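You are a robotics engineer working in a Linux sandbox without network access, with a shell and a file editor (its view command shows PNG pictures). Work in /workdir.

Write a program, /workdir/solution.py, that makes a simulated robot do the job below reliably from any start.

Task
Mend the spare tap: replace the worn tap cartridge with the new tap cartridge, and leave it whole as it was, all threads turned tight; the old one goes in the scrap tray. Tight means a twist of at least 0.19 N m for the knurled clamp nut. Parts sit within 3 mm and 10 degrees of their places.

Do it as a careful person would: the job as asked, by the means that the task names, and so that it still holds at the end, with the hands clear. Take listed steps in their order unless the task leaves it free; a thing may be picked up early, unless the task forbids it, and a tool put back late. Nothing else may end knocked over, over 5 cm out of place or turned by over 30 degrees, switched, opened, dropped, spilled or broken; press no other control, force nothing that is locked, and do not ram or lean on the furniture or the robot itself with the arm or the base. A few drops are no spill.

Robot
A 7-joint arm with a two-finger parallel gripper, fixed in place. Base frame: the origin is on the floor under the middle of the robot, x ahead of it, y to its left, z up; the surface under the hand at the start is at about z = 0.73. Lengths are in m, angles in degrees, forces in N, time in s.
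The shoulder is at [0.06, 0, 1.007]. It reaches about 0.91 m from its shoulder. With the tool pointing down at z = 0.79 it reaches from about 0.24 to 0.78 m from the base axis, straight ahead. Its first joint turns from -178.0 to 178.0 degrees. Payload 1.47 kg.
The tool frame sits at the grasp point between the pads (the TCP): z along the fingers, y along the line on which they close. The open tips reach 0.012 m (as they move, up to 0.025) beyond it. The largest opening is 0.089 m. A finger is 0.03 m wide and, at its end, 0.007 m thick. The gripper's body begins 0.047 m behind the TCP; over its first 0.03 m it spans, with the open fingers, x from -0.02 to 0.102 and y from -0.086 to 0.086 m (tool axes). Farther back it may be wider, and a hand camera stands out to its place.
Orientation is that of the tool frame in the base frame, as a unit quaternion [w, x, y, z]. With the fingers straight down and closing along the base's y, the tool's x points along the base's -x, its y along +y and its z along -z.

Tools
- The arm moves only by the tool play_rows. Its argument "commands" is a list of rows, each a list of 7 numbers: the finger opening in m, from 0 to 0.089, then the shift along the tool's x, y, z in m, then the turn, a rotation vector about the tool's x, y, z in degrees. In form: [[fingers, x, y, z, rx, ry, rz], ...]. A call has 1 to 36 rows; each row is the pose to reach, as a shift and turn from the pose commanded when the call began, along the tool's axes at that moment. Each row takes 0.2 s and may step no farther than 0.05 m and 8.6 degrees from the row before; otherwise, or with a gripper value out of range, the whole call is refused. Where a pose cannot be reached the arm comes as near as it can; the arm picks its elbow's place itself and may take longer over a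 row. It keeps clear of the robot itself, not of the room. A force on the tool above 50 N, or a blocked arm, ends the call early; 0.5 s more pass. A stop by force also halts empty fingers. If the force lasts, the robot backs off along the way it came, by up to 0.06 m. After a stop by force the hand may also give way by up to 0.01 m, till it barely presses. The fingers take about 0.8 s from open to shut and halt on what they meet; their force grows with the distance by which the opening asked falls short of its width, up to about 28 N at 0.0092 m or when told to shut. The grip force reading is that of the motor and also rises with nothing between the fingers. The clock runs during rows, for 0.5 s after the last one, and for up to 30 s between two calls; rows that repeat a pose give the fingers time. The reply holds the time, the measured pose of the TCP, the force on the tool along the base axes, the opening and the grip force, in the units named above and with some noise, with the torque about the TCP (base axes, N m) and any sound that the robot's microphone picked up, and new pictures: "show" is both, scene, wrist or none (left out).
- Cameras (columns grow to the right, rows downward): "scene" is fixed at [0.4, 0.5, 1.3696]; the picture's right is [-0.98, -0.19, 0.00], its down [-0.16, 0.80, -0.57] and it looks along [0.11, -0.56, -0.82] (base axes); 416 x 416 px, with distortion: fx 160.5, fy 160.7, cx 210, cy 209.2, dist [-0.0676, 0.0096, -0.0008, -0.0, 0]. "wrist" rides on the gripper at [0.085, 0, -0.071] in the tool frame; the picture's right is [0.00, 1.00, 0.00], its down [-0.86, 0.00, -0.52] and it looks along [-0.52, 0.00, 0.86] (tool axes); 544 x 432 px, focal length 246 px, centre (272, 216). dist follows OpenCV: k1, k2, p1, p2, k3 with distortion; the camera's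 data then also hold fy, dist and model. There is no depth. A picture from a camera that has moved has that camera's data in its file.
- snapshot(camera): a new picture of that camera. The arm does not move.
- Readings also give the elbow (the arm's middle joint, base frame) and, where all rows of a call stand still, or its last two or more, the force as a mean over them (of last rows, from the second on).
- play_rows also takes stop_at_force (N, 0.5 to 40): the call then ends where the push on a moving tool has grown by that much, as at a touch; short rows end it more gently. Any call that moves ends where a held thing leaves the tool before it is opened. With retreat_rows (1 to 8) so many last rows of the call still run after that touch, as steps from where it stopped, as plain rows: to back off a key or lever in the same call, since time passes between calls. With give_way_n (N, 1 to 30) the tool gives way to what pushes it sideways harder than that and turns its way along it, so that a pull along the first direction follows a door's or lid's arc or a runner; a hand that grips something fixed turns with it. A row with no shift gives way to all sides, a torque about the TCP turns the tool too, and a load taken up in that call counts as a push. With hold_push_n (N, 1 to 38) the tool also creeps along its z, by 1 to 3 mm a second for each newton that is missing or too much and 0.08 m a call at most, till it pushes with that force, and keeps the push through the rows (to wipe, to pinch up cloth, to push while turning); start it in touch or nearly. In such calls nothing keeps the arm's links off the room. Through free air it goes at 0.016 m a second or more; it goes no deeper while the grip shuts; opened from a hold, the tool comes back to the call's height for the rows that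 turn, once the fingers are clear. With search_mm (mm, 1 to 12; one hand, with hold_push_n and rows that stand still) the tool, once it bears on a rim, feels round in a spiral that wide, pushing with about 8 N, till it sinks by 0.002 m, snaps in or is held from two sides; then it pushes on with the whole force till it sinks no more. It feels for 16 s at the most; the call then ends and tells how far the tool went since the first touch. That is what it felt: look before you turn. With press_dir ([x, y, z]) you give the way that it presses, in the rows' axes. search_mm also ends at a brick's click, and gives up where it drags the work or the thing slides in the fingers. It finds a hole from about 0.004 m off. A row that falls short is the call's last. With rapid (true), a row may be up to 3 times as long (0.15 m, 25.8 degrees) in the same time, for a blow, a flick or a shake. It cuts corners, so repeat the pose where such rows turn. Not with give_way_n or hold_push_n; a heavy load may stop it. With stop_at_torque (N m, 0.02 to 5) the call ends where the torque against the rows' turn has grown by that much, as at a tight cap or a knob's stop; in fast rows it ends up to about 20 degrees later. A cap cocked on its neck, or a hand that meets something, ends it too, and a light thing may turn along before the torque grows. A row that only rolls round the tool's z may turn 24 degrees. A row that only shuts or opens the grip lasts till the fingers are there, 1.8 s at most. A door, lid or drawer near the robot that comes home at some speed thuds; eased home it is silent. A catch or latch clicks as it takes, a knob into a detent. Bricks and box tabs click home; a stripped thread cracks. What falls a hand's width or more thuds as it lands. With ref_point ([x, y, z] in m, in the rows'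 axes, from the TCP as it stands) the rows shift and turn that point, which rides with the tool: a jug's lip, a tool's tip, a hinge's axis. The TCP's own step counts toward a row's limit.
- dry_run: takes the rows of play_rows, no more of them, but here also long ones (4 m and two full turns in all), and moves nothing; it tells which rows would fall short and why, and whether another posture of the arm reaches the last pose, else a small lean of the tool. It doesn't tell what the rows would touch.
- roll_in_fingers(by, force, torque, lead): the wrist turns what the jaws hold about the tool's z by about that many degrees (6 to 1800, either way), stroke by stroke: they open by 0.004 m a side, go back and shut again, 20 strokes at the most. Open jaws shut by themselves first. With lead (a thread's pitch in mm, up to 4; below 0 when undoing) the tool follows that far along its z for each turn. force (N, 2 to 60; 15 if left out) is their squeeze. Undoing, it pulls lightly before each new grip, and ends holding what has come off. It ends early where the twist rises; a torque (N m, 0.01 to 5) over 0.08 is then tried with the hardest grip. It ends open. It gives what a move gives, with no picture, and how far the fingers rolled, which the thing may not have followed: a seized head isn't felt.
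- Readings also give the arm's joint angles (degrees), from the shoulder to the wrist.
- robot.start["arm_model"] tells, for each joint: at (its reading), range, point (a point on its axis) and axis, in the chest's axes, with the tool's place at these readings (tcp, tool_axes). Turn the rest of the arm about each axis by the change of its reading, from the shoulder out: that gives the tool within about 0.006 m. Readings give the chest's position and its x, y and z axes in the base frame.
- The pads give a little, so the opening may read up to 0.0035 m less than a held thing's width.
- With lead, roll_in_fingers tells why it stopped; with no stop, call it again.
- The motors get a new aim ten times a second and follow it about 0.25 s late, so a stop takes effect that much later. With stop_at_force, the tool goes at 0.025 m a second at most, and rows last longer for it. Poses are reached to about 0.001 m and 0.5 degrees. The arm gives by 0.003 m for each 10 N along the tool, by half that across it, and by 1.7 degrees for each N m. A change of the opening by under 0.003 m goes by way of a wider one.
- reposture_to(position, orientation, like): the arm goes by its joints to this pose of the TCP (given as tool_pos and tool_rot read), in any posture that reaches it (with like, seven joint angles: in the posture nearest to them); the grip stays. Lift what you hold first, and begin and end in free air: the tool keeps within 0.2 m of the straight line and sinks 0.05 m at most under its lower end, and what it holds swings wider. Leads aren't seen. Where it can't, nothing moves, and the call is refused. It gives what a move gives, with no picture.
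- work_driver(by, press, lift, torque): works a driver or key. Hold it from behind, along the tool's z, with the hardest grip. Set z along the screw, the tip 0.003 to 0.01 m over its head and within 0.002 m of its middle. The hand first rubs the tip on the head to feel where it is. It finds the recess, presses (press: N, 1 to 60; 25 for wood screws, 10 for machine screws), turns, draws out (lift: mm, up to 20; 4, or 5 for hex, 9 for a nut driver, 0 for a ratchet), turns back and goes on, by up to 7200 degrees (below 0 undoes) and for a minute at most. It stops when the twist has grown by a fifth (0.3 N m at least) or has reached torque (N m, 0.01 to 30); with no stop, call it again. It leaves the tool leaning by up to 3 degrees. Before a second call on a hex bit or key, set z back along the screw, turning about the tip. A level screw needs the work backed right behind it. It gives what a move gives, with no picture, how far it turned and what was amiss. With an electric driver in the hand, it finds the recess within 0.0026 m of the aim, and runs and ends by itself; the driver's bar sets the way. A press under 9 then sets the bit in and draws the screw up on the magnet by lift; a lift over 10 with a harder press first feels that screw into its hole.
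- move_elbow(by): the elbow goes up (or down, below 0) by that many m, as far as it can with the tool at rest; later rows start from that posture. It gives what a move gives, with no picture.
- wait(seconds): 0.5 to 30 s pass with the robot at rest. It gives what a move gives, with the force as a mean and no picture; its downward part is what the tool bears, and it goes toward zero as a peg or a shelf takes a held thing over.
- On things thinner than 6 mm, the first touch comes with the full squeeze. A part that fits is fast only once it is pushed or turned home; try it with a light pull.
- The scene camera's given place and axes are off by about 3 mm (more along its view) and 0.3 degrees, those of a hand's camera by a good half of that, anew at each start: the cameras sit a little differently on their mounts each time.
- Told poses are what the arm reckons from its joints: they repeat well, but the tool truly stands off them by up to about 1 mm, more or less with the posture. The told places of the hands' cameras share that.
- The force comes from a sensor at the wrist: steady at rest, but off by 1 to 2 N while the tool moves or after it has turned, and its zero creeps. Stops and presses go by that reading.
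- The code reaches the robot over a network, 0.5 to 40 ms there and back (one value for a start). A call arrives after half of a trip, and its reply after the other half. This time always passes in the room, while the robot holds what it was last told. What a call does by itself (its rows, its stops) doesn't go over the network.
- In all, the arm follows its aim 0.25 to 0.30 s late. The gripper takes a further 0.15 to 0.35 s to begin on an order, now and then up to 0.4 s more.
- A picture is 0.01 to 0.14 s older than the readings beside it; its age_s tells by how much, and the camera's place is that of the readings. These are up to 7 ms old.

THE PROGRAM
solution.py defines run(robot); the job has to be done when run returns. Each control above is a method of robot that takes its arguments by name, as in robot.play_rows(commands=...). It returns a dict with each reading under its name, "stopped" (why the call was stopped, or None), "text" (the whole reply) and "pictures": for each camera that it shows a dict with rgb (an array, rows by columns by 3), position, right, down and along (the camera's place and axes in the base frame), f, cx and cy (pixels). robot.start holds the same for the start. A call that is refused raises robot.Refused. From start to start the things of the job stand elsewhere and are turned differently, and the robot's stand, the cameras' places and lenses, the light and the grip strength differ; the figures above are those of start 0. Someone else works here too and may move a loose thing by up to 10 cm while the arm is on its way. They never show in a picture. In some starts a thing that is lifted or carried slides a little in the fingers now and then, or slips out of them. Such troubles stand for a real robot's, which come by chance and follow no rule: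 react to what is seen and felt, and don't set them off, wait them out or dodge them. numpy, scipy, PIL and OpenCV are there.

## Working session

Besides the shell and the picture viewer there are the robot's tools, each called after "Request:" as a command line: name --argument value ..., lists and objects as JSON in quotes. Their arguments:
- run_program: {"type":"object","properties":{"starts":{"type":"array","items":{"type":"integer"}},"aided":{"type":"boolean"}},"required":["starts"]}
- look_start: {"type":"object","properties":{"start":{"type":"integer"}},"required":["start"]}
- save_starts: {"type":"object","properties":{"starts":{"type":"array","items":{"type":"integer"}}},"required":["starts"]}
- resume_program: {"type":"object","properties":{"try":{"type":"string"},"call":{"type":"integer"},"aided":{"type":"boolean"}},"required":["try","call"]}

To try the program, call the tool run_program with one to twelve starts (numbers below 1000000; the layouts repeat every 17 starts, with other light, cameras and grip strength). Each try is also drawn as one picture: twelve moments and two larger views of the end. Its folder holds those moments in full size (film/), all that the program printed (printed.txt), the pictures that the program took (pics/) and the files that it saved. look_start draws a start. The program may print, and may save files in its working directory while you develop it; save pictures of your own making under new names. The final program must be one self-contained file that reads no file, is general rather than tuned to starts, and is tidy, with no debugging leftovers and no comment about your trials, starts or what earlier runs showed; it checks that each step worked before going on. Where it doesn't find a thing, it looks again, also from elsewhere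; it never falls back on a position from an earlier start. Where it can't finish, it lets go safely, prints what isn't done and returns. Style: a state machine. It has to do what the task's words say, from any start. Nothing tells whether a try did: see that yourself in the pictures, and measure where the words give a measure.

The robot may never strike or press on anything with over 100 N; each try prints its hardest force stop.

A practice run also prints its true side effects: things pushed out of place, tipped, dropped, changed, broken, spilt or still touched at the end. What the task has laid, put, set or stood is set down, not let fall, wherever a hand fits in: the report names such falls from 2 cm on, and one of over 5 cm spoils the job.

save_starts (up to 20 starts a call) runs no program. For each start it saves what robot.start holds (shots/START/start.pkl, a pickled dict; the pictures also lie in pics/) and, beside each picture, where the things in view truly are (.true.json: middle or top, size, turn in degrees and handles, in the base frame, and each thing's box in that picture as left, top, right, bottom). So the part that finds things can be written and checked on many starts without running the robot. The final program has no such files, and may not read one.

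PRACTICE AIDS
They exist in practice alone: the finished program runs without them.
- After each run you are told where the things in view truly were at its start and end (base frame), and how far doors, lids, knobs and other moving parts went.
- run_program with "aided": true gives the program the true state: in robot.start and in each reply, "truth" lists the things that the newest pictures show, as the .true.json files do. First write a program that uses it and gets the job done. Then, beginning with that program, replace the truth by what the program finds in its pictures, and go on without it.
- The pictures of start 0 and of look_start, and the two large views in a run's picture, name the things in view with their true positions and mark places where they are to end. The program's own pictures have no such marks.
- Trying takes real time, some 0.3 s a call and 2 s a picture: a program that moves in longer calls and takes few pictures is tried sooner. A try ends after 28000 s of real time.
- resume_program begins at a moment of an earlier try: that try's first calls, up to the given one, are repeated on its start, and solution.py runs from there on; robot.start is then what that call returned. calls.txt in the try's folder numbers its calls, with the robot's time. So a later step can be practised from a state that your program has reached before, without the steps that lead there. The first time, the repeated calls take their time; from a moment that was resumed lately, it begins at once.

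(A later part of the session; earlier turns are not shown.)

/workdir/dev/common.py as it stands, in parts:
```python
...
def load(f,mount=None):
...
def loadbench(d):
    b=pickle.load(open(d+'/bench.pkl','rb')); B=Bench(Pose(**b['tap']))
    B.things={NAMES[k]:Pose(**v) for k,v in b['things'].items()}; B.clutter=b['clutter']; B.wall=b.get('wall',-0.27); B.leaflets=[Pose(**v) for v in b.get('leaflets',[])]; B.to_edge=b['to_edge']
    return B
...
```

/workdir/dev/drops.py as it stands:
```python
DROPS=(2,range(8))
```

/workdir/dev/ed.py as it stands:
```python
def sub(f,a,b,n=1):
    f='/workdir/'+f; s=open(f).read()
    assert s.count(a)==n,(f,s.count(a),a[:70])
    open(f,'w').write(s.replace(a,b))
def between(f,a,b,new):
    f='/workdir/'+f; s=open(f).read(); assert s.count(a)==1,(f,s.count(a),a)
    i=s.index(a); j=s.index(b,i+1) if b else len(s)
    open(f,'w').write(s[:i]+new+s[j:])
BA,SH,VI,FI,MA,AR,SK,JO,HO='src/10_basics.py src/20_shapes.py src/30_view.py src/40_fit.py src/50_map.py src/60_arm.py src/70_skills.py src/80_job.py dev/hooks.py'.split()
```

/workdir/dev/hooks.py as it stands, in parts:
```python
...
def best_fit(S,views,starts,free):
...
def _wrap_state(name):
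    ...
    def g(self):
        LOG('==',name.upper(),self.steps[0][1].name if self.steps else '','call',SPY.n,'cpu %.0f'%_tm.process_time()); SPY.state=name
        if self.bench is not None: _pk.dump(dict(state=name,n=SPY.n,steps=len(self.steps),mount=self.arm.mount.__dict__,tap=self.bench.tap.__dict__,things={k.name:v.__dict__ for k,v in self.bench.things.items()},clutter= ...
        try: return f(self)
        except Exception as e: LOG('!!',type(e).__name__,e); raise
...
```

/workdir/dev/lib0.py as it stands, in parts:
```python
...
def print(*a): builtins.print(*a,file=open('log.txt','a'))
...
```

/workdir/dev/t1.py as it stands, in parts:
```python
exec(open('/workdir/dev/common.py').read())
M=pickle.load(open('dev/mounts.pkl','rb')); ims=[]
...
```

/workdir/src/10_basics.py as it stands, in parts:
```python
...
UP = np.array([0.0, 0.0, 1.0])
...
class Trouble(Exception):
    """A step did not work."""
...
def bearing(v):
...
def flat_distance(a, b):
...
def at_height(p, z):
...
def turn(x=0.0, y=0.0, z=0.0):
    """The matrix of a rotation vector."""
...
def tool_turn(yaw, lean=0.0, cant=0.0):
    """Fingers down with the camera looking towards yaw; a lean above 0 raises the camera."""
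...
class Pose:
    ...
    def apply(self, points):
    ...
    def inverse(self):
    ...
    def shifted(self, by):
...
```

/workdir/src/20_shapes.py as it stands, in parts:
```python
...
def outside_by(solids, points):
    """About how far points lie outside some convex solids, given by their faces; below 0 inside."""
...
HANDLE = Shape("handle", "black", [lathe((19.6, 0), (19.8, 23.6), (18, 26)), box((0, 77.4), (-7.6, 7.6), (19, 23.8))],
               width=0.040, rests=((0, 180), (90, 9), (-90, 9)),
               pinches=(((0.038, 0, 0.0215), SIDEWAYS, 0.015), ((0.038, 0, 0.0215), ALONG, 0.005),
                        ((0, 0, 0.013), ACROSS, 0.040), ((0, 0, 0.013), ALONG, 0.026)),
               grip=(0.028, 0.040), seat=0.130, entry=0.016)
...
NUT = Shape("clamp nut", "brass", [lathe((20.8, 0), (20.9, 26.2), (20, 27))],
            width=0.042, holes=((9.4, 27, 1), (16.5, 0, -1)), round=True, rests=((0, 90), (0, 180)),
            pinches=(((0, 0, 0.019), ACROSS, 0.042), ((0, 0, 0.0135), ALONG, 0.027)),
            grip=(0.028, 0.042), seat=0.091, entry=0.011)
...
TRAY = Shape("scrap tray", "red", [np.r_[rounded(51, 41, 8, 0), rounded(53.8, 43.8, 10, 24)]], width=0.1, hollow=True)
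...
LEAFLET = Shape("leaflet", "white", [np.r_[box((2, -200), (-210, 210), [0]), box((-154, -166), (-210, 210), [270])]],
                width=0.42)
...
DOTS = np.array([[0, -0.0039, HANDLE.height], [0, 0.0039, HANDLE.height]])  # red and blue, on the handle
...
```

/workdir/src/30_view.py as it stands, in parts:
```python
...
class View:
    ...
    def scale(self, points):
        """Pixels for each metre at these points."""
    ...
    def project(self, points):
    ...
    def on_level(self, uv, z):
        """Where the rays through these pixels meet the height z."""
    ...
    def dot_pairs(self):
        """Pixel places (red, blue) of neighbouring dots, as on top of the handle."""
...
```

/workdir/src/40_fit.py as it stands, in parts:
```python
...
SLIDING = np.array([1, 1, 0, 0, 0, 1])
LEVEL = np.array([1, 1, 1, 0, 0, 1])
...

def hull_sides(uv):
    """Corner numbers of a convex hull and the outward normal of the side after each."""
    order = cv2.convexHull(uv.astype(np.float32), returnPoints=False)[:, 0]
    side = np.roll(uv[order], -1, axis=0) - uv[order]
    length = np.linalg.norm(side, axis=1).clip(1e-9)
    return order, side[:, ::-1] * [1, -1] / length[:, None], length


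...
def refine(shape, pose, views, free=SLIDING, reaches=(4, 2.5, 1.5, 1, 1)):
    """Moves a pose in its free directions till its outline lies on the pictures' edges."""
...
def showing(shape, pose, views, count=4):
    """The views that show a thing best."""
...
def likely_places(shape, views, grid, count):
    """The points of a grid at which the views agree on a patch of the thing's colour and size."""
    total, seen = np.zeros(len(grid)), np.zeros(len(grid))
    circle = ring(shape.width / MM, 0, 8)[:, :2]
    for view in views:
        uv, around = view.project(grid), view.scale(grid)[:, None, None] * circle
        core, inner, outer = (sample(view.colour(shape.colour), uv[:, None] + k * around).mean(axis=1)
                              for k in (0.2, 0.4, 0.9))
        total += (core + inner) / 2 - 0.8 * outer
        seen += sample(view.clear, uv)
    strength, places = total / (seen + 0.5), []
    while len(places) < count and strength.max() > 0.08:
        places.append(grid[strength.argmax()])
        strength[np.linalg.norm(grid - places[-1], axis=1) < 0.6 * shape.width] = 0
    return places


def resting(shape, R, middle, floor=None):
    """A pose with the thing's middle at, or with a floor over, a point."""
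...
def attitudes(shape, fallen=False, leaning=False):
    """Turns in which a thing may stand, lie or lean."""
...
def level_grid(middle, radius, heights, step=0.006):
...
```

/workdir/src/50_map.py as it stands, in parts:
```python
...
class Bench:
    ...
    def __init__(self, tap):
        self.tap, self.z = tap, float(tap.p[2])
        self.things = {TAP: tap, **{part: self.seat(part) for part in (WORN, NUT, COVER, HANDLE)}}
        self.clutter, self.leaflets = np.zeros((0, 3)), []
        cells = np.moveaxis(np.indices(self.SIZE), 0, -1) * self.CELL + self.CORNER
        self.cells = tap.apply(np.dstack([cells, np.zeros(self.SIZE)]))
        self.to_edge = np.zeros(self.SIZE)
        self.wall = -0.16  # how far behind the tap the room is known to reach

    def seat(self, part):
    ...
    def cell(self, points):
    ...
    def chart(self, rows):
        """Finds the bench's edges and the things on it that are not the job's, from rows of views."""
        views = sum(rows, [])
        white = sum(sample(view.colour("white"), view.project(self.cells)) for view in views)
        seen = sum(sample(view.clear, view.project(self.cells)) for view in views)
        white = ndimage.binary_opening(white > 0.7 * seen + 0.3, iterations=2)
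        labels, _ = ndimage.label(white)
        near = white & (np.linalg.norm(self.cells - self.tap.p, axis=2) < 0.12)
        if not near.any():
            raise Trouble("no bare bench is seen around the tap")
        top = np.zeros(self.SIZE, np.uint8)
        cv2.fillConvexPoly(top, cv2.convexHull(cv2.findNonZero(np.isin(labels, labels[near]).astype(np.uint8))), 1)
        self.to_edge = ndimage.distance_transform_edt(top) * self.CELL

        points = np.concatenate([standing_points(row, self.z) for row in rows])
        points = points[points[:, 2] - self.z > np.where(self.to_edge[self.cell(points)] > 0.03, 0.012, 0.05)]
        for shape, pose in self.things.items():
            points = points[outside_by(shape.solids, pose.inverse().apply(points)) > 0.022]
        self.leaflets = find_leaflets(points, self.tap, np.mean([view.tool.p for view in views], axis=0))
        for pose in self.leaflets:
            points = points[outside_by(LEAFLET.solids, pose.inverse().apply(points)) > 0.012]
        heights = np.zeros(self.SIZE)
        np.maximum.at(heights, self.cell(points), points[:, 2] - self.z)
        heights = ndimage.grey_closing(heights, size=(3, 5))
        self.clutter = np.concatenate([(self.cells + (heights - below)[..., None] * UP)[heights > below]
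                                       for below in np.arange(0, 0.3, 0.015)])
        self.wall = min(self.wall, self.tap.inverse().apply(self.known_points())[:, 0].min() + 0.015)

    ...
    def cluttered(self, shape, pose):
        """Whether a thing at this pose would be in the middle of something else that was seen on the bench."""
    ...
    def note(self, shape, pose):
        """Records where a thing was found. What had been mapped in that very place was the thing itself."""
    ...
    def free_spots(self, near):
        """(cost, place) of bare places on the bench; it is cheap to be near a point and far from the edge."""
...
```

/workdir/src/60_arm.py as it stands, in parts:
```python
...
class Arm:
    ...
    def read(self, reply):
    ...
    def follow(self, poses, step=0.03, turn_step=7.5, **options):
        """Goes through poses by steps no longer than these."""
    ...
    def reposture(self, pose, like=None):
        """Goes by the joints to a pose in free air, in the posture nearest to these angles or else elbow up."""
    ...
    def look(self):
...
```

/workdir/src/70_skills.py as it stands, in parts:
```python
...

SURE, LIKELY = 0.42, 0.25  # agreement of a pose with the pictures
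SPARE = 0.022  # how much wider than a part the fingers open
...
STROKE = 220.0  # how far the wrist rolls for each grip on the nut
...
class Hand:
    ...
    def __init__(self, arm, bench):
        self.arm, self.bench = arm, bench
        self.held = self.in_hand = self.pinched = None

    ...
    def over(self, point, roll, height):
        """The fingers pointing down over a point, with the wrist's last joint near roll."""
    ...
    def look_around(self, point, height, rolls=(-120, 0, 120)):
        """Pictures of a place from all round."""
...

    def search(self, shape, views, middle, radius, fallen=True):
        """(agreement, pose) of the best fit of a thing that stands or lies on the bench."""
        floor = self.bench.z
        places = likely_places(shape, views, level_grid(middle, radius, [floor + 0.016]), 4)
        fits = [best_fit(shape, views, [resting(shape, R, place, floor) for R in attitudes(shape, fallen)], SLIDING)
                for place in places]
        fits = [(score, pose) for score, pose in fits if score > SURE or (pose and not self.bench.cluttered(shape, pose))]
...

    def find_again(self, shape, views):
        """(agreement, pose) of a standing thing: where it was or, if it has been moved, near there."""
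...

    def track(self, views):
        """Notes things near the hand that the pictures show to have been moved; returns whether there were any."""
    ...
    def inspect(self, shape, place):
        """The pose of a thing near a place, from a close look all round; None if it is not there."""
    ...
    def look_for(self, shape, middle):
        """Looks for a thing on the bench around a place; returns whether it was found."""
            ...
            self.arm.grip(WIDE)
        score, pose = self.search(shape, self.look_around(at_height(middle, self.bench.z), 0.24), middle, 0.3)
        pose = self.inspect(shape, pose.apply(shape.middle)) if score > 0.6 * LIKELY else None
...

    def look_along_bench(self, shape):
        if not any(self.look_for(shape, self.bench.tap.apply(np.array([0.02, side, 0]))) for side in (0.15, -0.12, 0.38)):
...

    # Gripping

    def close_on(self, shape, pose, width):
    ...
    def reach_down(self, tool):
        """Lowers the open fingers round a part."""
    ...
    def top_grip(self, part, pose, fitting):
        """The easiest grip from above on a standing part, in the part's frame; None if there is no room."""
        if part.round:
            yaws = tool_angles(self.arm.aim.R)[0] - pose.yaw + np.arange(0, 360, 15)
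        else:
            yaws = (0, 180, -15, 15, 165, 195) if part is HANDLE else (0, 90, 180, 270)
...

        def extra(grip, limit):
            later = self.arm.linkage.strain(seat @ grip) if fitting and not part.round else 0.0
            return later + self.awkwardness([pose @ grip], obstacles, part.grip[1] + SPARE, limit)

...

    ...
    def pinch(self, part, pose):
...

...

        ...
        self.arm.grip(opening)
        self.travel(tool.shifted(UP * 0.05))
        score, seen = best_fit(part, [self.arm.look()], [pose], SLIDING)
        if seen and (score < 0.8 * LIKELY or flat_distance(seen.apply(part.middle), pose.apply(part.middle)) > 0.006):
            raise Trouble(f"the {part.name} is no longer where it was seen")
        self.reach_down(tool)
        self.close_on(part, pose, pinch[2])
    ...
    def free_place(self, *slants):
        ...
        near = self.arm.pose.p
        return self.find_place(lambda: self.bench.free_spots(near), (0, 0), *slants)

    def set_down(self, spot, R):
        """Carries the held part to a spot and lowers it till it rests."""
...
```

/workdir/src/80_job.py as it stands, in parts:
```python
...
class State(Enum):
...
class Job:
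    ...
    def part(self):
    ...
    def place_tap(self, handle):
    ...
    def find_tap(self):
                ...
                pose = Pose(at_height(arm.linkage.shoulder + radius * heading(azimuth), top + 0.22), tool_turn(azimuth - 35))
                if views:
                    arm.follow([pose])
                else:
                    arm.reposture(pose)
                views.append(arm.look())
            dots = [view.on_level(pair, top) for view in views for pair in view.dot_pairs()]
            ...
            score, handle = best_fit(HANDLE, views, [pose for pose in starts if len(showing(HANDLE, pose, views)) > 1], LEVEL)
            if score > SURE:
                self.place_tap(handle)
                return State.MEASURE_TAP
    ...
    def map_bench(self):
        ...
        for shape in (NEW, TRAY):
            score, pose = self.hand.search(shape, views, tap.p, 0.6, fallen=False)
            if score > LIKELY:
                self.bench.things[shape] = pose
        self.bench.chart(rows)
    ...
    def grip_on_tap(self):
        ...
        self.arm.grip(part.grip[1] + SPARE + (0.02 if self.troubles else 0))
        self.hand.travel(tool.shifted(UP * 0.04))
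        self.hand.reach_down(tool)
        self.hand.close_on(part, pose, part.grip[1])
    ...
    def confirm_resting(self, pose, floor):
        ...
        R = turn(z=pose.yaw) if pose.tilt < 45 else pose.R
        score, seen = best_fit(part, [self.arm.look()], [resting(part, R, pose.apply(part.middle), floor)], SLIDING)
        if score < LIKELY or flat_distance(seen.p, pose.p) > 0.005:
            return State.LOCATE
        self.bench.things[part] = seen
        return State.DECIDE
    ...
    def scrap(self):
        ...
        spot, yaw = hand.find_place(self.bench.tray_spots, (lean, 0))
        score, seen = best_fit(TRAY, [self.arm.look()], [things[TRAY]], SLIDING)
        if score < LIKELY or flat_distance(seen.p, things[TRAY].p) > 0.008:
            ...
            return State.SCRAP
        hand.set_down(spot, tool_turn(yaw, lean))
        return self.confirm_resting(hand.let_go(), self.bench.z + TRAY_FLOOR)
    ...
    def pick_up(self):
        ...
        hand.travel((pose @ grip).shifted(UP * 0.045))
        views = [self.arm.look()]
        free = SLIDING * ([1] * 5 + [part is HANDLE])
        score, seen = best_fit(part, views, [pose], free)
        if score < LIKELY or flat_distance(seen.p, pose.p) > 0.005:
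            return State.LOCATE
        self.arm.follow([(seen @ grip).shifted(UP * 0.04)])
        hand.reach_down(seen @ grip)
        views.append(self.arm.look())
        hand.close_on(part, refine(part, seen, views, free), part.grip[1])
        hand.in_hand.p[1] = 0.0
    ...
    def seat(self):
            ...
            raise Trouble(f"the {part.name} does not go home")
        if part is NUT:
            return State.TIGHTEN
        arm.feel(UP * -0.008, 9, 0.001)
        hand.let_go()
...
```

View /workdir/pics/a.png

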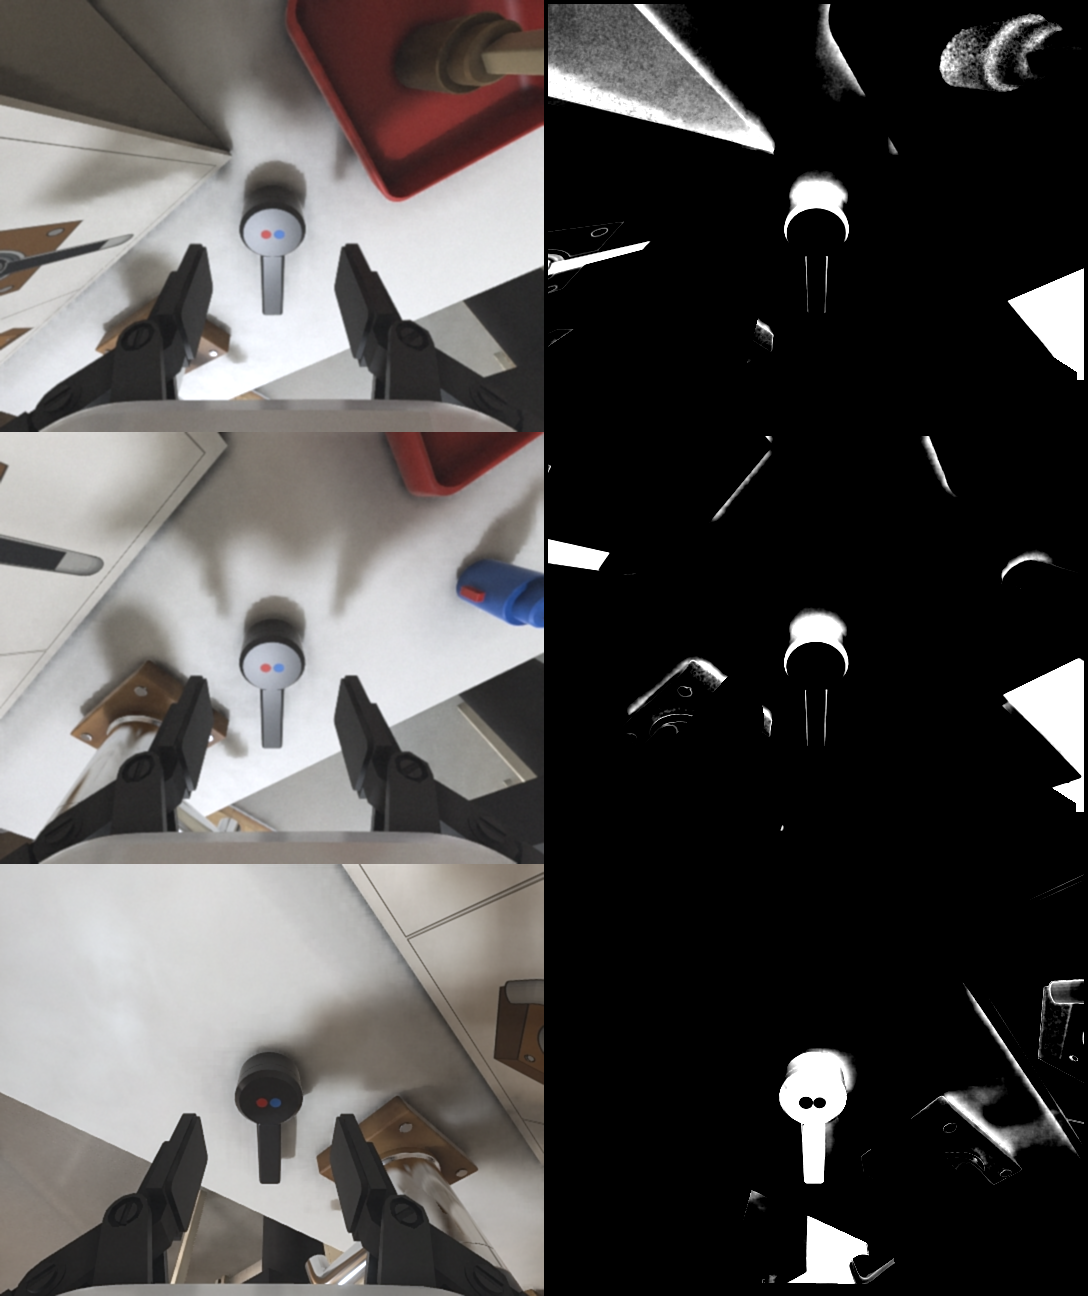

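```bash
cd /workdir; cat > /tmp/e3.py <<'EOF'
import sys; sys.path.insert(0,'/workdir/dev')
from ed import *
sub(SK,'SURE, LIKELY = 0.42, 0.25  #','SURE, LIKELY, FAINT = 0.42, 0.25, 0.15  #')
sub(SK,'self.held = self.in_hand = self.pinched = None','self.held = self.in_hand = self.pinched = self.doubted = None')
between(SK,'''    def search(self''','''    def find_again''','''    def candidates(self, shape, views, middle, radius, fallen=True):
        """(agreement, pose) of the fits of a thing that stands or lies on the bench, the best first."""
        floor = self.bench.z
        grid = level_grid(middle, radius, [floor + 0.016])
        fits = [best_fit(shape, views, [resting(shape, R, place, floor) for R in attitudes(shape, fallen)], SLIDING)
                for place in likely_places(shape, views, grid[self.bench.uncovered[self.bench.cell(grid)]], 4)]
        return sorted(((score, pose) for score, pose in fits
                       if score > SURE or (score > FAINT and not self.bench.cluttered(shape, pose))), key=lambda fit: -fit[0])

    def search(self, *arguments):
        return next(iter(self.candidates(*arguments)), (0.0, None))

''')
sub(JO,'self.hand.search(shape, views, tap.p, 0.6, fallen=False)','self.hand.search(shape, views, tap.p, 0.6, False)')
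sub(FI,'while len(places) < count and strength.max() > 0.08:','while len(places) < count and strength.max(initial=0) > 0.08:')
between(SK,'''        score, pose = self.search(shape, self.look_around(at_height(middle''','''    def look_along_bench''','''        views = self.look_around(at_height(middle, self.bench.z), 0.24)
        self.track(views)
        for _, guess in self.candidates(shape, views, middle, 0.3)[:2]:
            pose = self.inspect(shape, guess.apply(shape.middle))
            if pose:
                self.bench.note(shape, pose)
                return True
        return False

''')
sub(SK,'''    # Gripping
''','''    def still_there(self, shape, pose, view):
        """A thing's pose as one close view shows it; None if it is not where it should be."""
        free = SLIDING * ([1] * 5 + [shape in (HANDLE, TRAY) or 1 < pose.tilt < 179])
        score, seen = best_fit(shape, [view], [pose], free)
        return seen if score > FAINT and flat_distance(seen.apply(shape.middle), pose.apply(shape.middle)) < 0.006 else None

    def last_look(self, shape, pose, view):
        """As still_there; but glare can hide a thing from one side, so a place found twice from all round is trusted."""
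        seen = self.still_there(shape, pose, view)
        if seen is None and self.doubted is not None and flat_distance(self.doubted, pose.p) < 0.004:
            seen = pose
        self.doubted = None if seen else pose.p
        if seen is None:
            raise Trouble(f"the {shape.name} is no longer where it was seen")
        return seen

    # Gripping
''')
between(SK,'''        score, seen = best_fit(part, [self.arm.look()], [pose], SLIDING)
        if seen and''','''        self.reach_down(tool)''','''        view = self.arm.look()
        if showing(part, pose, [view]):
            self.last_look(part, pose, view)
''')
sub(SK,'''shifted(UP * 0.05))
            if not self.track''','''shifted(UP * 0.04))
            if not self.track''')
sub(SK,'''lambda: self.bench.free_spots(near), (0, 0), *slants)''','''lambda: self.bench.free_spots(near), *slants, (0, 0))''')
sub(SK,'if fitting and not part.round else 0.0','if fitting and part is not NUT else 0.0')
between(JO,'''        score, seen = best_fit(part, [self.arm.look()], [resting(part, R''','''        self.bench.things[part] = seen''','''        seen = self.hand.still_there(part, resting(part, R, pose.apply(part.middle), floor), self.arm.look())
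        if seen is None:
            return State.LOCATE
''')
between(JO,'''        views = [self.arm.look()]
        free = SLIDING''','''        self.arm.follow([(seen @ grip)''','''        views = [self.arm.look()]
        seen = hand.last_look(part, pose, views[0])
''')
sub(JO,'refine(part, seen, views, free)','refine(part, seen, views, sliding(part, seen))')
sub(SK,'''        free = SLIDING * ([1] * 5 + [shape in (HANDLE, TRAY) or 1 < pose.tilt < 179])
        score, seen = best_fit(shape, [view], [pose], free)
''','''        score, seen = best_fit(shape, [view], [pose], sliding(shape, pose))
''')
sub(FI,'''def hull_sides(uv):''','''def sliding(shape, pose):
    """The directions in which a thing on the bench can be seen to have moved: the turn of a round outline cannot."""
    return SLIDING * ([1] * 5 + [shape in (HANDLE, TRAY) or 1 < pose.tilt < 179])


def hull_sides(uv):''')
sub(JO,'''        if part.round:
            R = hand.over(seat.p, -STROKE / 2 if part is NUT else 0, 0).R
''','''        if part is NUT:
            R = hand.over(seat.p, -STROKE / 2, 0).R
''')
between(JO,'''        score, seen = best_fit(TRAY, [self.arm.look()]''','''        hand.set_down(spot, tool_turn(yaw, lean))''','''        try:
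            hand.last_look(TRAY, things[TRAY], self.arm.look())
        except Trouble:
            hand.look_for(TRAY, spot)
            return State.SCRAP
''')
sub(MA,'''        self.to_edge = np.zeros(self.SIZE)
''','''        self.to_edge, self.uncovered = np.zeros(self.SIZE), np.ones(self.SIZE, bool)
''')
sub(MA,'''        for pose in self.leaflets:
            points = points[outside_by(LEAFLET.solids, pose.inverse().apply(points)) > 0.012]
        heights''','''        self.uncovered = ndimage.binary_dilation(top, iterations=3)
        for pose in self.leaflets:
            points = points[outside_by(LEAFLET.solids, pose.inverse().apply(points)) > 0.012]
            local = pose.inverse().apply(self.cells)
            self.uncovered &= (local[..., 0] > -0.01) | (abs(local[..., 1]) > LEAFLET.width / 2 - 0.03)
        heights''')
sub(HO,'to_edge=self.bench.to_edge)','to_edge=self.bench.to_edge,uncovered=self.bench.uncovered)')
sub('dev/common.py',"B.to_edge=b['to_edge']","B.to_edge=b['to_edge']; B.uncovered=b.get('uncovered',B.uncovered)")
EOF
python /tmp/e3.py && dev/build dev/hooks.py; sed -n '/def still_there/,/# Gripping/p' src/70_skills.py; dev/lg 019_start24 0 70 0.15 | grep -v "raise_elbow\|sweep" | head -50
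```

```text
    def still_there(self, shape, pose, view):
        """A thing's pose as one close view shows it; None if it is not where it should be."""
        score, seen = best_fit(shape, [view], [pose], sliding(shape, pose))
        return seen if score > FAINT and flat_distance(seen.apply(shape.middle), pose.apply(shape.middle)) < 0.006 else None

    def last_look(self, shape, pose, view):
        """As still_there; but glare can hide a thing from one side, so a place found twice from all round is trusted."""
        seen = self.still_there(shape, pose, view)
        if seen is None and self.doubted is not None and flat_distance(self.doubted, pose.p) < 0.004:
            seen = pose
        self.doubted = None if seen else pose.p
        if seen is None:
            raise Trouble(f"the {shape.name} is no longer where it was seen")
        return seen

    # Gripping
== FIND_TAP handle call 0 cpu 1
1 find_tap t1 385.3 265.2 1085.7 a 0 0 0 F 0.0 0.0 -0.5 T -0.01 w88.8 J -1 109 0 81 -140
2 find_tap/grip t2 385.5 265.3 1085.9 a 0 0 0 F 0.1 -0.3 -0.2 T -0.01 w88.8 J -1 109 0 81 -140
3 find_tap/reposture t4 454.2 -68.7 1105.8 a -45 -0 -0 F 0.7 -1.6 -0.9 T -0.01 w88.8 J 0 109 0 85 -144
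5 find_tap t7 453.6 69.1 1106.2 a -25 0 0 F 0.2 -0.8 -0.8 T 0.02 w88.8 J 8 109 2 85 -147
7 find_tap t8 406.5 199.3 1106.2 a -5 -0 -0 F 0.8 -0.1 -0.3 T -0.01 w88.8 J 17 109 4 85 -148
9 find_tap t10 316.8 305.8 1105.9 a 15 0 -0 F 0.1 0.5 -0.2 T 0.0 w88.8 J 27 109 7 86 -152
11 find_tap t12 196.6 375.2 1106.0 a 35 0 -0 F -0.6 1.5 0.3 T 0.0 w88.8 J 35 109 10 86 -155
13 find_tap t13 60.3 399.7 1106.3 a 55 -0 0 F -1.1 2.4 1.2 T -0.01 w88.8 J 43 109 15 87 -159
      fit 0.40 handle 501.7 398.7 871.1 yaw 179 tilt 0 | err -4.3 -1.3 -1.9 yaw -1 tt 0 free 4 0.5s
15 find_tap/reposture t16 -89.6 412.8 1106.2 a 75 0 -0 F -1.3 3.0 0.9 T 0.0 w88.8 J 2 101 0 85 -145
17 find_tap t18 60.1 439.5 1105.9 a 55 0 0 F -0.8 1.9 0.7 T -0.01 w88.8 J -5 101 0 85 -144
19 find_tap t21 210.1 413.8 1106.1 a 35 0 -0 F -0.9 0.9 0.3 T -0.01 w88.8 J -13 101 -1 85 -143
21 find_tap t23 342.7 337.2 1105.7 a 15 0 0 F -0.6 0.7 -0.1 T 0.01 w88.8 J -26 101 -3 85 -142
23 find_tap t25 440.1 220.4 1106.1 a -5 0 0 F -0.2 -0.2 -0.7 T -0.01 w88.8 J -35 101 -4 85 -140
25 find_tap t26 492.5 76.8 1105.3 a -25 0 0 F 0.4 -0.9 -0.3 T -0.02 w88.8 J -46 101 -7 85 -138
27 find_tap t28 492.3 -76.2 1106.6 a -45 0 0 F 0.4 -2.0 -0.6 T -0.01 w88.8 J -55 101 -11 86 -135
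29 find_tap t30 440.3 -219.3 1105.7 a -65 -0 -0 F 1.0 -2.9 -1.1 T -0.01 w88.8 J -61 101 -15 87 -131
31 find_tap t32 342.4 -337.1 1105.8 a -85 0 -0 F 1.3 -3.4 -1.4 T 0.0 w88.8 J -65 100 -21 89 -126
33 find_tap t34 211.1 -413.3 1106.0 a -105 0 -0 F 1.7 -4.2 -1.3 T 0.0 w88.8 J -67 100 -26 92 -122
35 find_tap t36 60.3 -439.6 1105.9 a -125 0 0 F 1.5 -4.6 -1.4 T 0.0 w88.8 J -66 99 -31 94 -118
      fit 0.44 handle 502.8 398.2 870.8 yaw 179 tilt 0 | err -3.2 -1.8 -2.2 yaw -1 tt 0 free 4 0.6s
== MEASURE_TAP handle call 36 cpu 3
37 measure_tap/reposture t41 61.0 -439.2 1087.3 a 90 -0 -0 F 1.4 -3.5 -1.0 T 0.01 w88.8 J -2 105 0 82 0
38 measure_tap/look_around/travel t49 358.9 90.8 973.9 a -112 0 0 F 1.6 -4.4 -1.5 T -0.01 w88.8 J 29 144 18 69 -68
39 measure_tap/look_around/travel t53 532.1 398.3 973.4 a -20 0 -0 F 0.2 -0.9 -0.4 T 0.0 w88.8 J 45 74 -26 79 -105
44 measure_tap/look_around/travel t61 532.5 397.8 973.5 a -140 -0 -0 F 2.2 -4.7 -1.6 T -0.01 w88.8 J -16 75 8 75 -5
46 measure_tap/look_around/travel t66 532.2 397.7 974.0 a 100 0 0 F 1.3 -3.7 -1.2 T -0.01 w88.8 J -35 74 19 77 109
      fit 0.48 handle 504.5 399.9 868.6 yaw 180 tilt 0 | err -1.5 -0.1 -4.4 yaw -0 tt 0 free 4 0.1s
50 measure_tap/travel t70 533.9 399.9 930.5 a 100 -0 0 F 2.0 -3.9 -1.1 T 0.0 w88.8 J 0 79 0 68 119
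51 measure_tap/top_on_tap/grip t71 533.8 399.9 930.6 a 100 -0 0 F 1.5 -4.2 -1.4 T 0.0 w0.0 J 0 80 0 68 119
52 measure_tap/top_on_tap/feel t73 533.9 400.4 918.3 a 100 0 0 F 0.0 -0.1 0.1 T 0.0 w0.0 J 0 81 0 67 119
53 measure_tap/top_on_tap/feel t76 533.6 400.0 910.0 a 100 -0 0 F -0.3 -0.1 0.8 T 0.0 w0.0 J 0 82 0 65 119 row 12: TOUCH
54 measure_tap/top_on_tap t76 533.4 399.7 921.4 a 100 0 0 F 0.0 -0.1 -0.1 T 0.0 w0.0 J 0 81 0 67 119
55 measure_tap/grip t78 533.3 399.9 922.3 a 100 -0 0 F -0.1 0.0 0.1 T 0.0 w88.4 J 0 81 0 67 119
56 measure_tap/look_around/travel t79 533.5 399.9 926.5 a 100 -0 0 F -0.2 -0.1 0.1 T -0.01 w88.4 J 0 80 0 68 119
58 measure_tap/look_around/travel t84 533.2 399.7 926.6 a -140 0 0 F 0.2 -0.9 -0.1 T -0.01 w88.4 J 19 81 -10 68 6
60 measure_tap/look_around/travel t89 533.0 399.9 926.4 a -20 -0 0 F -1.1 3.0 1.1 T -0.02 w88.4 J 38 80 -23 70 -106
      mount [0.1137 1.3503 0.509 ] [-0.0564  0.056   0.0729] handle 504.8 400.0 872.7 yaw 179 tilt 0 | err -1.2 0.0 -0.3 yaw -1 tt 0
== MAP_BENCH handle call 61 cpu 5
```

```bash
cd /workdir/dev; cat > /tmp/a.py <<'EOF'
from common import *
import re
from multiprocessing import Pool
def one(d):
    L=open(d+'/log.txt').read().split('\n')
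    ns=[int(l.split()[0]) for l in L if l.endswith('find_tap/look PIC')][:6]
    if len(ns)<6: return None
    views=[load(f'{d}/v{n:03d}.pkl') for n in ns]
    tr={}
    for v in views: tr.update(v.truth)
    if 'tap cover' not in tr: return None
    T=np.array(tr['tap cover']['centre']); top=0.886
    dots=[view.on_level(pair, top) for view in views for pair in view.dot_pairs()]
    starts=[Pose((red + blue) / 2 - UP * HANDLE.height, turn(z=bearing(red - blue) + 90)) for red, blue in dots]
    nd=sum(flat_distance(s.p,T)<0.02 for s in starts)
    grid = level_grid(np.array([.06,0,1]), 0.75, [top - HANDLE.height / 2], 0.008)
    starts += [resting(HANDLE, R, place) for place in likely_places(HANDLE, views, grid, 2) for R in attitudes(HANDLE)]
    starts=[p for p in starts if len(showing(HANDLE,p,views))>1]
    a=best_fit(HANDLE,views,[s for s in starts if flat_distance(s.p,T)<0.05],LEVEL)
    b=best_fit(HANDLE,views,[s for s in starts if flat_distance(s.p,T)>0.07],LEVEL)
    def nd_(P): return 0 if P is None else sum(any(np.linalg.norm((p-v.project(P.apply(DOTS))),axis=1).max()<0.004*v.scale(P.p) for p in v.dot_pairs()) for v in views)
    return f"{d[-12:]} true {a[0]:.2f} views {len(showing(HANDLE,a[1],views,9))} dots {nd_(a[1])} | false {b[0]:.2f} dots {nd_(b[1])}"
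with Pool(8) as p:
    for r in p.map(one,sorted(d for d in glob.glob('/workdir/runs/01[1-9]*') if os.path.exists(d+'/log.txt'))):
        if r: print(r)
EOF
OMP_NUM_THREADS=1 ./py /tmp/a.py; nproc
```

```text
/014_start10 true 0.58 views 5 dots 5 | false 0.08 dots 0
s/014_start2 true 0.61 views 4 dots 4 | false 0.07 dots 0
s/014_start6 true 0.54 views 3 dots 2 | false 0.00 dots 0
s/017_start0 true 0.64 views 3 dots 3 | false 0.08 dots 0
s/017_start1 true 0.51 views 4 dots 4 | false 0.14 dots 0
/017_start10 true 0.52 views 5 dots 5 | false 0.07 dots 0
s/017_start2 true 0.62 views 4 dots 4 | false 0.05 dots 0
s/017_start4 true 0.59 views 5 dots 5 | false 0.10 dots 0
s/017_start9 true 0.69 views 3 dots 3 | false 0.06 dots 0
/018_start11 true 0.42 views 3 dots 2 | false 0.18 dots 0
/018_start12 true 0.49 views 4 dots 3 | false 0.11 dots 0
/018_start15 true 0.43 views 4 dots 4 | false 0.09 dots 0
s/018_start3 true 0.49 views 4 dots 4 | false 0.15 dots 0
s/018_start5 true 0.62 views 2 dots 2 | false 0.11 dots 0
s/018_start7 true 0.59 views 3 dots 3 | false 0.07 dots 0
s/018_start8 true 0.58 views 5 dots 5 | false 0.16 dots 0
s/018_start9 true 0.67 views 3 dots 3 | false 0.12 dots 0
/019_start13 true 0.55 views 3 dots 2 | false 0.10 dots 0
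/019_start14 true 0.67 views 3 dots 3 | false 0.09 dots 0
/019_start15 true 0.51 views 4 dots 4 | false 0.09 dots 0
/019_start16 true 0.64 views 2 dots 2 | false 0.18 dots 0
/019_start20 true 0.60 views 4 dots 4 | false 0.17 dots 0
/019_start24 true 0.40 views 3 dots 3 | false 0.05 dots 0
/019_start25 true 0.58 views 5 dots 5 | false 0.09 dots 0
/019_start26 true 0.67 views 3 dots 3 | false 0.11 dots 0
/019_start29 true 0.61 views 4 dots 4 | false 0.05 dots 0
s/019_start6 true 0.52 views 3 dots 2 | false 0.00 dots 0
2
```

```bash
cd /workdir; cat > /tmp/e4.py <<'EOF'
import sys; sys.path.insert(0,'/workdir/dev')
from ed import *
sub(JO,'''            if score > SURE:
                self.place_tap(handle)''','''            if score > LIKELY:
                self.place_tap(handle)''')
sub(JO,'''                if views:
                    arm.follow([pose])
                else:
                    arm.reposture(pose)
''','''                arm.reposture(pose)
''')
EOF
python /tmp/e4.py && dev/build dev/hooks.py dev/drops.py
```

```text
(no output)
```

Request:
run_program --starts '[13,3,7,9,12,17,18,19,21,27]' --aided true

```text
start 13: the program ran to its end; ended at 892 s after 440 calls; force stops 0; side effects: none; picture: runs/020_start13/film.png
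truly, at the start (base frame, m): tap cartridge middle [0.534, 0.113, 0.764], turned 150.0 degrees; tap cover middle [0.585, 0.35, 0.836], turned -90.0 degrees; tap handle middle [0.556, 0.35, 0.873], turned -90.0 degrees; scrap top [0.648, 0.079, 0.734], turned -93.0 degrees
truly, at the end (base frame, m): tap cover middle [0.585, 0.35, 0.836], turned 92.0 degrees; tap handle middle [0.556, 0.35, 0.873], turned -90.0 degrees; worn tap cartridge middle [0.645, 0.076, 0.768], turned -90.0 degrees; scrap top [0.648, 0.079, 0.734], turned -93.0 degrees; tap leaflet middle [0.767, 0.393, 0.863], turned -88.0 degrees
PUT_ASIDE: it slipped out of the fingers
PICK_UP: the cover is no longer where it was seen
SEAT: it slipped out of the fingers
The tap is mended and the worn cartridge is in the scrap tray.

start 3: the program ran to its end; ended at 818 s after 426 calls; force stops 0; side effects: none; picture: runs/020_start3/film.png
truly, at the start (base frame, m): tap cartridge middle [0.472, 0.154, 0.764], turned 46.0 degrees; tap cover middle [0.535, 0.35, 0.836], turned -90.0 degrees; tap handle middle [0.506, 0.35, 0.873], turned -90.0 degrees; scrap top [0.649, 0.017, 0.734], turned -79.0 degrees
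truly, at the end (base frame, m): tap cover middle [0.535, 0.35, 0.836], turned 100.0 degrees; tap handle middle [0.506, 0.35, 0.873], turned -90.0 degrees; worn tap cartridge middle [0.646, 0.018, 0.768], turned -90.0 degrees; scrap top [0.649, 0.017, 0.734], turned -79.0 degrees; tap leaflet middle [0.69, 0.322, 0.863], turned -93.0 degrees
SEAT: it slipped out of the fingers
PICK_UP: the clamp nut is no longer where it was seen
SEAT: it slipped out of the fingers
The tap is mended and the worn cartridge is in the scrap tray.

start 7: the program ran to its end; ended at 894 s after 446 calls; force stops 0; side effects: none; picture: runs/020_start7/film.png
truly, at the start (base frame, m): tap cartridge middle [0.464, 0.335, 0.764], turned -15.0 degrees; tap cover middle [0.535, 0.4, 0.836], turned -90.0 degrees; tap handle middle [0.506, 0.4, 0.873], turned -90.0 degrees; scrap top [0.507, 0.154, 0.734], turned 66.0 degrees; pump barrel middle [0.475, 0.015, 0.792], turned 0.0 degrees; valve ball middle [0.475, -0.036, 0.761], turned 0.0 degrees; pump piston middle [0.475, -0.12, 0.759], turned 0.0 degrees; pump spring middle [0.475, -0.076, 0.749], turned 0.0 degrees; drying block middle [0.475, -0.051, 0.752], turned 90.0 degrees; dispenser jar middle [0.5, -0.22, 0.782], turned -90.0 degrees; pump head middle [0.57, -0.076, 0.741], turned 0.0 degrees
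truly, at the end (base frame, m): tap cover middle [0.535, 0.4, 0.836], turned -90.0 degrees; tap handle middle [0.506, 0.4, 0.873], turned -90.0 degrees; worn tap cartridge middle [0.507, 0.154, 0.768], turned -91.0 degrees; scrap top [0.507, 0.154, 0.734], turned 66.0 degrees; tap leaflet middle [0.718, 0.428, 0.863], turned -89.0 degrees; scrap tray middle [0.507, 0.154, 0.742], turned 66.0 degrees
SEAT: it slipped out of the fingers
SEAT: it slipped out of the fingers
The tap is mended and the worn cartridge is in the scrap tray.

start 9: the program ran to its end; ended at 1069 s after 503 calls; force stops 0; side effects: none; picture: runs/020_start9/film.png
truly, at the start (base frame, m): tap cartridge middle [0.382, 0.346, 0.764], turned -109.0 degrees; tap cover middle [0.435, 0.45, 0.836], turned -90.0 degrees; tap handle middle [0.406, 0.45, 0.873], turned -90.0 degrees; scrap top [0.648, 0.132, 0.734], turned -107.0 degrees; tap leaflet middle [0.606, 0.429, 0.863], turned -82.0 degrees
truly, at the end (base frame, m): tap cover middle [0.435, 0.45, 0.836], turned -90.0 degrees; tap handle middle [0.406, 0.45, 0.873], turned -90.0 degrees; worn tap cartridge middle [0.648, 0.133, 0.768], turned 70.0 degrees; scrap top [0.648, 0.132, 0.734], turned -107.0 degrees; tap leaflet middle [0.606, 0.429, 0.863], turned -82.0 degrees
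PUT_ASIDE: it slipped out of the fingers
STAND_UP: the handle is no longer where it was seen
PUT_ASIDE: it slipped out of the fingers
SEAT: it slipped out of the fingers
The tap is mended and the worn cartridge is in the scrap tray.

start 12: the program ran to its end; ended at 832 s after 392 calls; force stops 0; side effects: none; picture: runs/020_start12/film.png
truly, at the start (base frame, m): tap cartridge middle [0.436, 0.273, 0.764], turned -156.0 degrees; tap cover middle [0.535, 0.35, 0.836], turned -90.0 degrees; tap handle middle [0.506, 0.35, 0.873], turned -90.0 degrees; scrap top [0.64, 0.035, 0.734], turned -91.0 degrees
truly, at the end (base frame, m): tap cover middle [0.535, 0.35, 0.836], turned 76.0 degrees; tap handle middle [0.506, 0.35, 0.873], turned -90.0 degrees; worn tap cartridge middle [0.639, 0.036, 0.768], turned -90.0 degrees; scrap top [0.64, 0.035, 0.734], turned -91.0 degrees; tap leaflet middle [0.725, 0.409, 0.863], turned -93.0 degrees
PUT_ASIDE: it slipped out of the fingers
PUT_ASIDE: it slipped out of the fingers
PICK_UP: the clamp nut is no longer where it was seen
The tap is mended and the worn cartridge is in the scrap tray.

start 17: the program ran to its end; ended at 1146 s after 528 calls; force stops 0; side effects: none; picture: runs/020_start17/film.png
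truly, at the start (base frame, m): tap cartridge middle [0.358, 0.536, 0.764], turned -17.0 degrees; tap cover middle [0.385, 0.45, 0.836], turned -90.0 degrees; tap handle middle [0.356, 0.45, 0.873], turned -90.0 degrees; scrap top [0.538, 0.146, 0.734], turned -62.0 degrees; pump barrel middle [0.325, 0.065, 0.792], turned 0.0 degrees; valve ball middle [0.325, 0.014, 0.761], turned 0.0 degrees; drying block middle [0.325, -0.001, 0.752], turned 90.0 degrees; pump spring middle [0.325, -0.026, 0.749], turned 0.0 degrees; pump head middle [0.42, -0.026, 0.741], turned 0.0 degrees; pump piston middle [0.325, -0.07, 0.759], turned 0.0 degrees; scrap tray middle [0.538, 0.146, 0.742], turned -62.0 degrees; dispenser jar middle [0.35, -0.17, 0.782], turned -90.0 degrees
truly, at the end (base frame, m): tap cover middle [0.385, 0.45, 0.836], turned 82.0 degrees; tap handle middle [0.356, 0.45, 0.873], turned -90.0 degrees; tap leaflet middle [0.568, 0.497, 0.863], turned -88.0 degrees
PUT_ASIDE: it slipped out of the fingers
TIGHTEN: the clamp nut does not take its thread
SEAT: it slipped out of the fingers
The tap is mended and the worn cartridge is in the scrap tray.

start 18: the program ran to its end; ended at 838 s after 385 calls; force stops 0; side effects: tr nut on the floor; picture: runs/020_start18/film.png
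truly, at the start (base frame, m): tap cartridge middle [0.493, 0.181, 0.764], turned -3.0 degrees; tap cover middle [0.485, 0.3, 0.836], turned -90.0 degrees; tap handle middle [0.456, 0.3, 0.873], turned -90.0 degrees; scrap top [0.556, 0.009, 0.734], turned -109.0 degrees; pump barrel middle [0.425, -0.085, 0.792], turned 0.0 degrees; valve ball middle [0.425, -0.136, 0.761], turned 0.0 degrees; drying block middle [0.425, -0.151, 0.752], turned 90.0 degrees; scrap tray middle [0.556, 0.009, 0.742], turned -109.0 degrees; pump spring middle [0.425, -0.176, 0.749], turned 0.0 degrees; pump head middle [0.52, -0.176, 0.741], turned 0.0 degrees; pump piston middle [0.425, -0.22, 0.759], turned 0.0 degrees
truly, at the end (base frame, m): tap cover middle [0.474, 0.119, 0.748], turned -90.0 degrees; worn tap cartridge middle [0.552, 0.01, 0.768], turned -90.0 degrees; scrap top [0.556, 0.009, 0.734], turned -109.0 degrees; pump barrel middle [0.425, -0.085, 0.792], turned 0.0 degrees; drying block middle [0.425, -0.151, 0.752], turned 90.0 degrees; pump spring middle [0.425, -0.176, 0.749], turned 0.0 degrees; pump head middle [0.52, -0.176, 0.741], turned 0.0 degrees; pump piston middle [0.425, -0.22, 0.759], turned 0.0 degrees; scrap tray middle [0.556, 0.009, 0.742], turned -109.0 degrees; dispenser jar middle [0.45, -0.32, 0.782], turned -90.0 degrees; dispenser leaflet middle [0.679, -0.32, 0.863], turned -90.0 degrees; jar gasket middle [0.425, -0.415, 0.734], turned 0.0 degrees
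PUT_ASIDE: it slipped out of the fingers
SEAT: it slipped out of the fingers
LOCATE: the clamp nut is nowhere to be seen
LOCATE: the clamp nut is nowhere to be seen
LOCATE: the clamp nut is nowhere to be seen
Not done: fit the clamp nut; fit the cover; fit the handle

start 19: the program ran to its end; ended at 798 s after 379 calls; force stops 0; side effects: none; picture: runs/020_start19/film.png
truly, at the start (base frame, m): tap cartridge middle [0.462, -0.048, 0.764], turned 115.0 degrees; tap cover middle [0.661, 0.046, 0.836], turned -135.0 degrees; tap handle middle [0.641, 0.067, 0.873], turned -135.0 degrees; scrap top [0.477, -0.22, 0.734], turned -142.0 degrees; pump barrel middle [0.347, -0.184, 0.792], turned -45.0 degrees; dispenser leaflet middle [0.36, -0.529, 0.863], turned -135.0 degrees; valve ball middle [0.311, -0.22, 0.761], turned -45.0 degrees; dispenser jar middle [0.198, -0.368, 0.782], turned -135.0 degrees; pump piston middle [0.251, -0.279, 0.759], turned -45.0 degrees; pump head middle [0.349, -0.315, 0.741], turned -45.0 degrees; pump spring middle [0.282, -0.248, 0.749], turned -45.0 degrees; drying block middle [0.3, -0.23, 0.752], turned 45.0 degrees; scrap tray middle [0.477, -0.22, 0.742], turned -142.0 degrees
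truly, at the end (base frame, m): tap cartridge middle [0.66, 0.048, 0.842], turned -132.0 degrees; knurled clamp nut middle [0.124, -0.467, 0.743], turned 144.0 degrees; tap cover middle [0.71, 0.196, 0.748], turned -78.0 degrees; tap handle middle [0.541, -0.004, 0.743], turned 144.0 degrees; worn tap cartridge middle [0.463, -0.232, 0.768], turned -137.0 degrees; scrap top [0.452, -0.255, 0.734], turned -122.0 degrees; pump plate middle [0.052, -0.48, 0.74], turned -46.0 degrees; jar gasket middle [0.113, -0.417, 0.734], turned -45.0 degrees; dispenser jar middle [0.197, -0.369, 0.782], turned -135.0 degrees; dispenser leaflet middle [0.36, -0.529, 0.863], turned -135.0 degrees; pump head middle [0.349, -0.315, 0.741], turned -45.0 degrees; drying block middle [0.3, -0.23, 0.752], turned 45.0 degrees; pump barrel middle [0.347, -0.184, 0.792], turned -45.0 degrees
PUT_ASIDE: it slipped out of the fingers
SEAT: it slipped out of the fingers
STAND_UP: the clamp nut did not come to rest where it should
STAND_UP: the clamp nut did not come to rest where it should
STAND_UP: the clamp nut did not come to rest where it should
STAND_UP: the clamp nut did not come to rest where it should
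STAND_UP: the clamp nut did not come to rest where it should
STAND_UP: the clamp nut did not come to rest where it should
STAND_UP: the clamp nut did not come to rest where it should
STAND_UP: the clamp nut did not come to rest where it should
STAND_UP: the clamp nut did not come to rest where it should
STAND_UP: the clamp nut did not come to rest where it should
STAND_UP: the clamp nut did not come to rest where it should
STAND_UP: the clamp nut did not come to rest where it should
STAND_UP: the clamp nut did not come to rest where it should
Not done: fit the clamp nut; fit the cover; fit the handle

start 21: the program ran to its end; ended at 739 s after 373 calls; force stops 0; side effects: none; picture: runs/020_start21/film.png
truly, at the start (base frame, m): tap cartridge middle [0.454, -0.013, 0.764], turned 87.0 degrees; tap cover middle [0.435, 0.3, 0.836], turned -90.0 degrees; tap handle middle [0.406, 0.3, 0.873], turned -90.0 degrees; scrap top [0.586, 0.002, 0.734], turned -101.0 degrees; tap leaflet middle [0.606, 0.312, 0.863], turned -84.0 degrees; pump barrel middle [0.375, -0.085, 0.792], turned 0.0 degrees; scrap tray middle [0.586, 0.002, 0.742], turned -101.0 degrees
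truly, at the end (base frame, m): tap cover middle [0.435, 0.3, 0.836], turned -90.0 degrees; tap handle middle [0.406, 0.3, 0.873], turned -90.0 degrees; worn tap cartridge middle [0.583, 0.001, 0.768], turned -91.0 degrees; scrap top [0.586, 0.002, 0.734], turned -101.0 degrees; tap leaflet middle [0.606, 0.312, 0.863], turned -84.0 degrees
PUT_ASIDE: it slipped out of the fingers
SEAT: it slipped out of the fingers
The tap is mended and the worn cartridge is in the scrap tray.

start 27: the program ran to its end; ended at 826 s after 381 calls; force stops 0; side effects: tr worn was dropped, not set down; picture: runs/020_start27/film.png
truly, at the start (base frame, m): tap cartridge middle [0.502, 0.171, 0.764], turned -168.0 degrees; tap cover middle [0.485, 0.3, 0.836], turned -90.0 degrees; tap handle middle [0.456, 0.3, 0.873], turned -90.0 degrees; scrap top [0.629, -0.012, 0.734], turned -107.0 degrees
truly, at the end (base frame, m): tap cartridge middle [0.501, 0.171, 0.764], turned -168.0 degrees; knurled clamp nut middle [0.434, 0.4, 0.743], turned -45.0 degrees; tap cover middle [0.435, 0.2, 0.748], turned 171.0 degrees; tap handle middle [0.504, 0.441, 0.743], turned -158.0 degrees; worn tap cartridge middle [0.527, 0.193, 0.743], turned -159.0 degrees; scrap top [0.629, -0.012, 0.734], turned -107.0 degrees; tap leaflet middle [0.649, 0.285, 0.863], turned -94.0 degrees; scrap tray middle [0.629, -0.012, 0.742], turned -107.0 degrees; pump barrel middle [0.425, -0.085, 0.792], turned 0.0 degrees; drying block middle [0.425, -0.151, 0.752], turned 90.0 degrees
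PUT_ASIDE: it slipped out of the fingers
SCRAP: it slipped out of the fingers
STAND_UP: the fingers met something on the way down
STAND_UP: the fingers met something on the way down
STAND_UP: the fingers met something on the way down
STAND_UP: the fingers met something on the way down
STAND_UP: the fingers met something on the way down
STAND_UP: the fingers met something on the way down
STAND_UP: the fingers met something on the way down
STAND_UP: the fingers met something on the way down
STAND_UP: the fingers met something on the way down
Not done: scrap the worn cartridge; fit the new cartridge; fit the clamp nut; fit the cover; fit the handle
```

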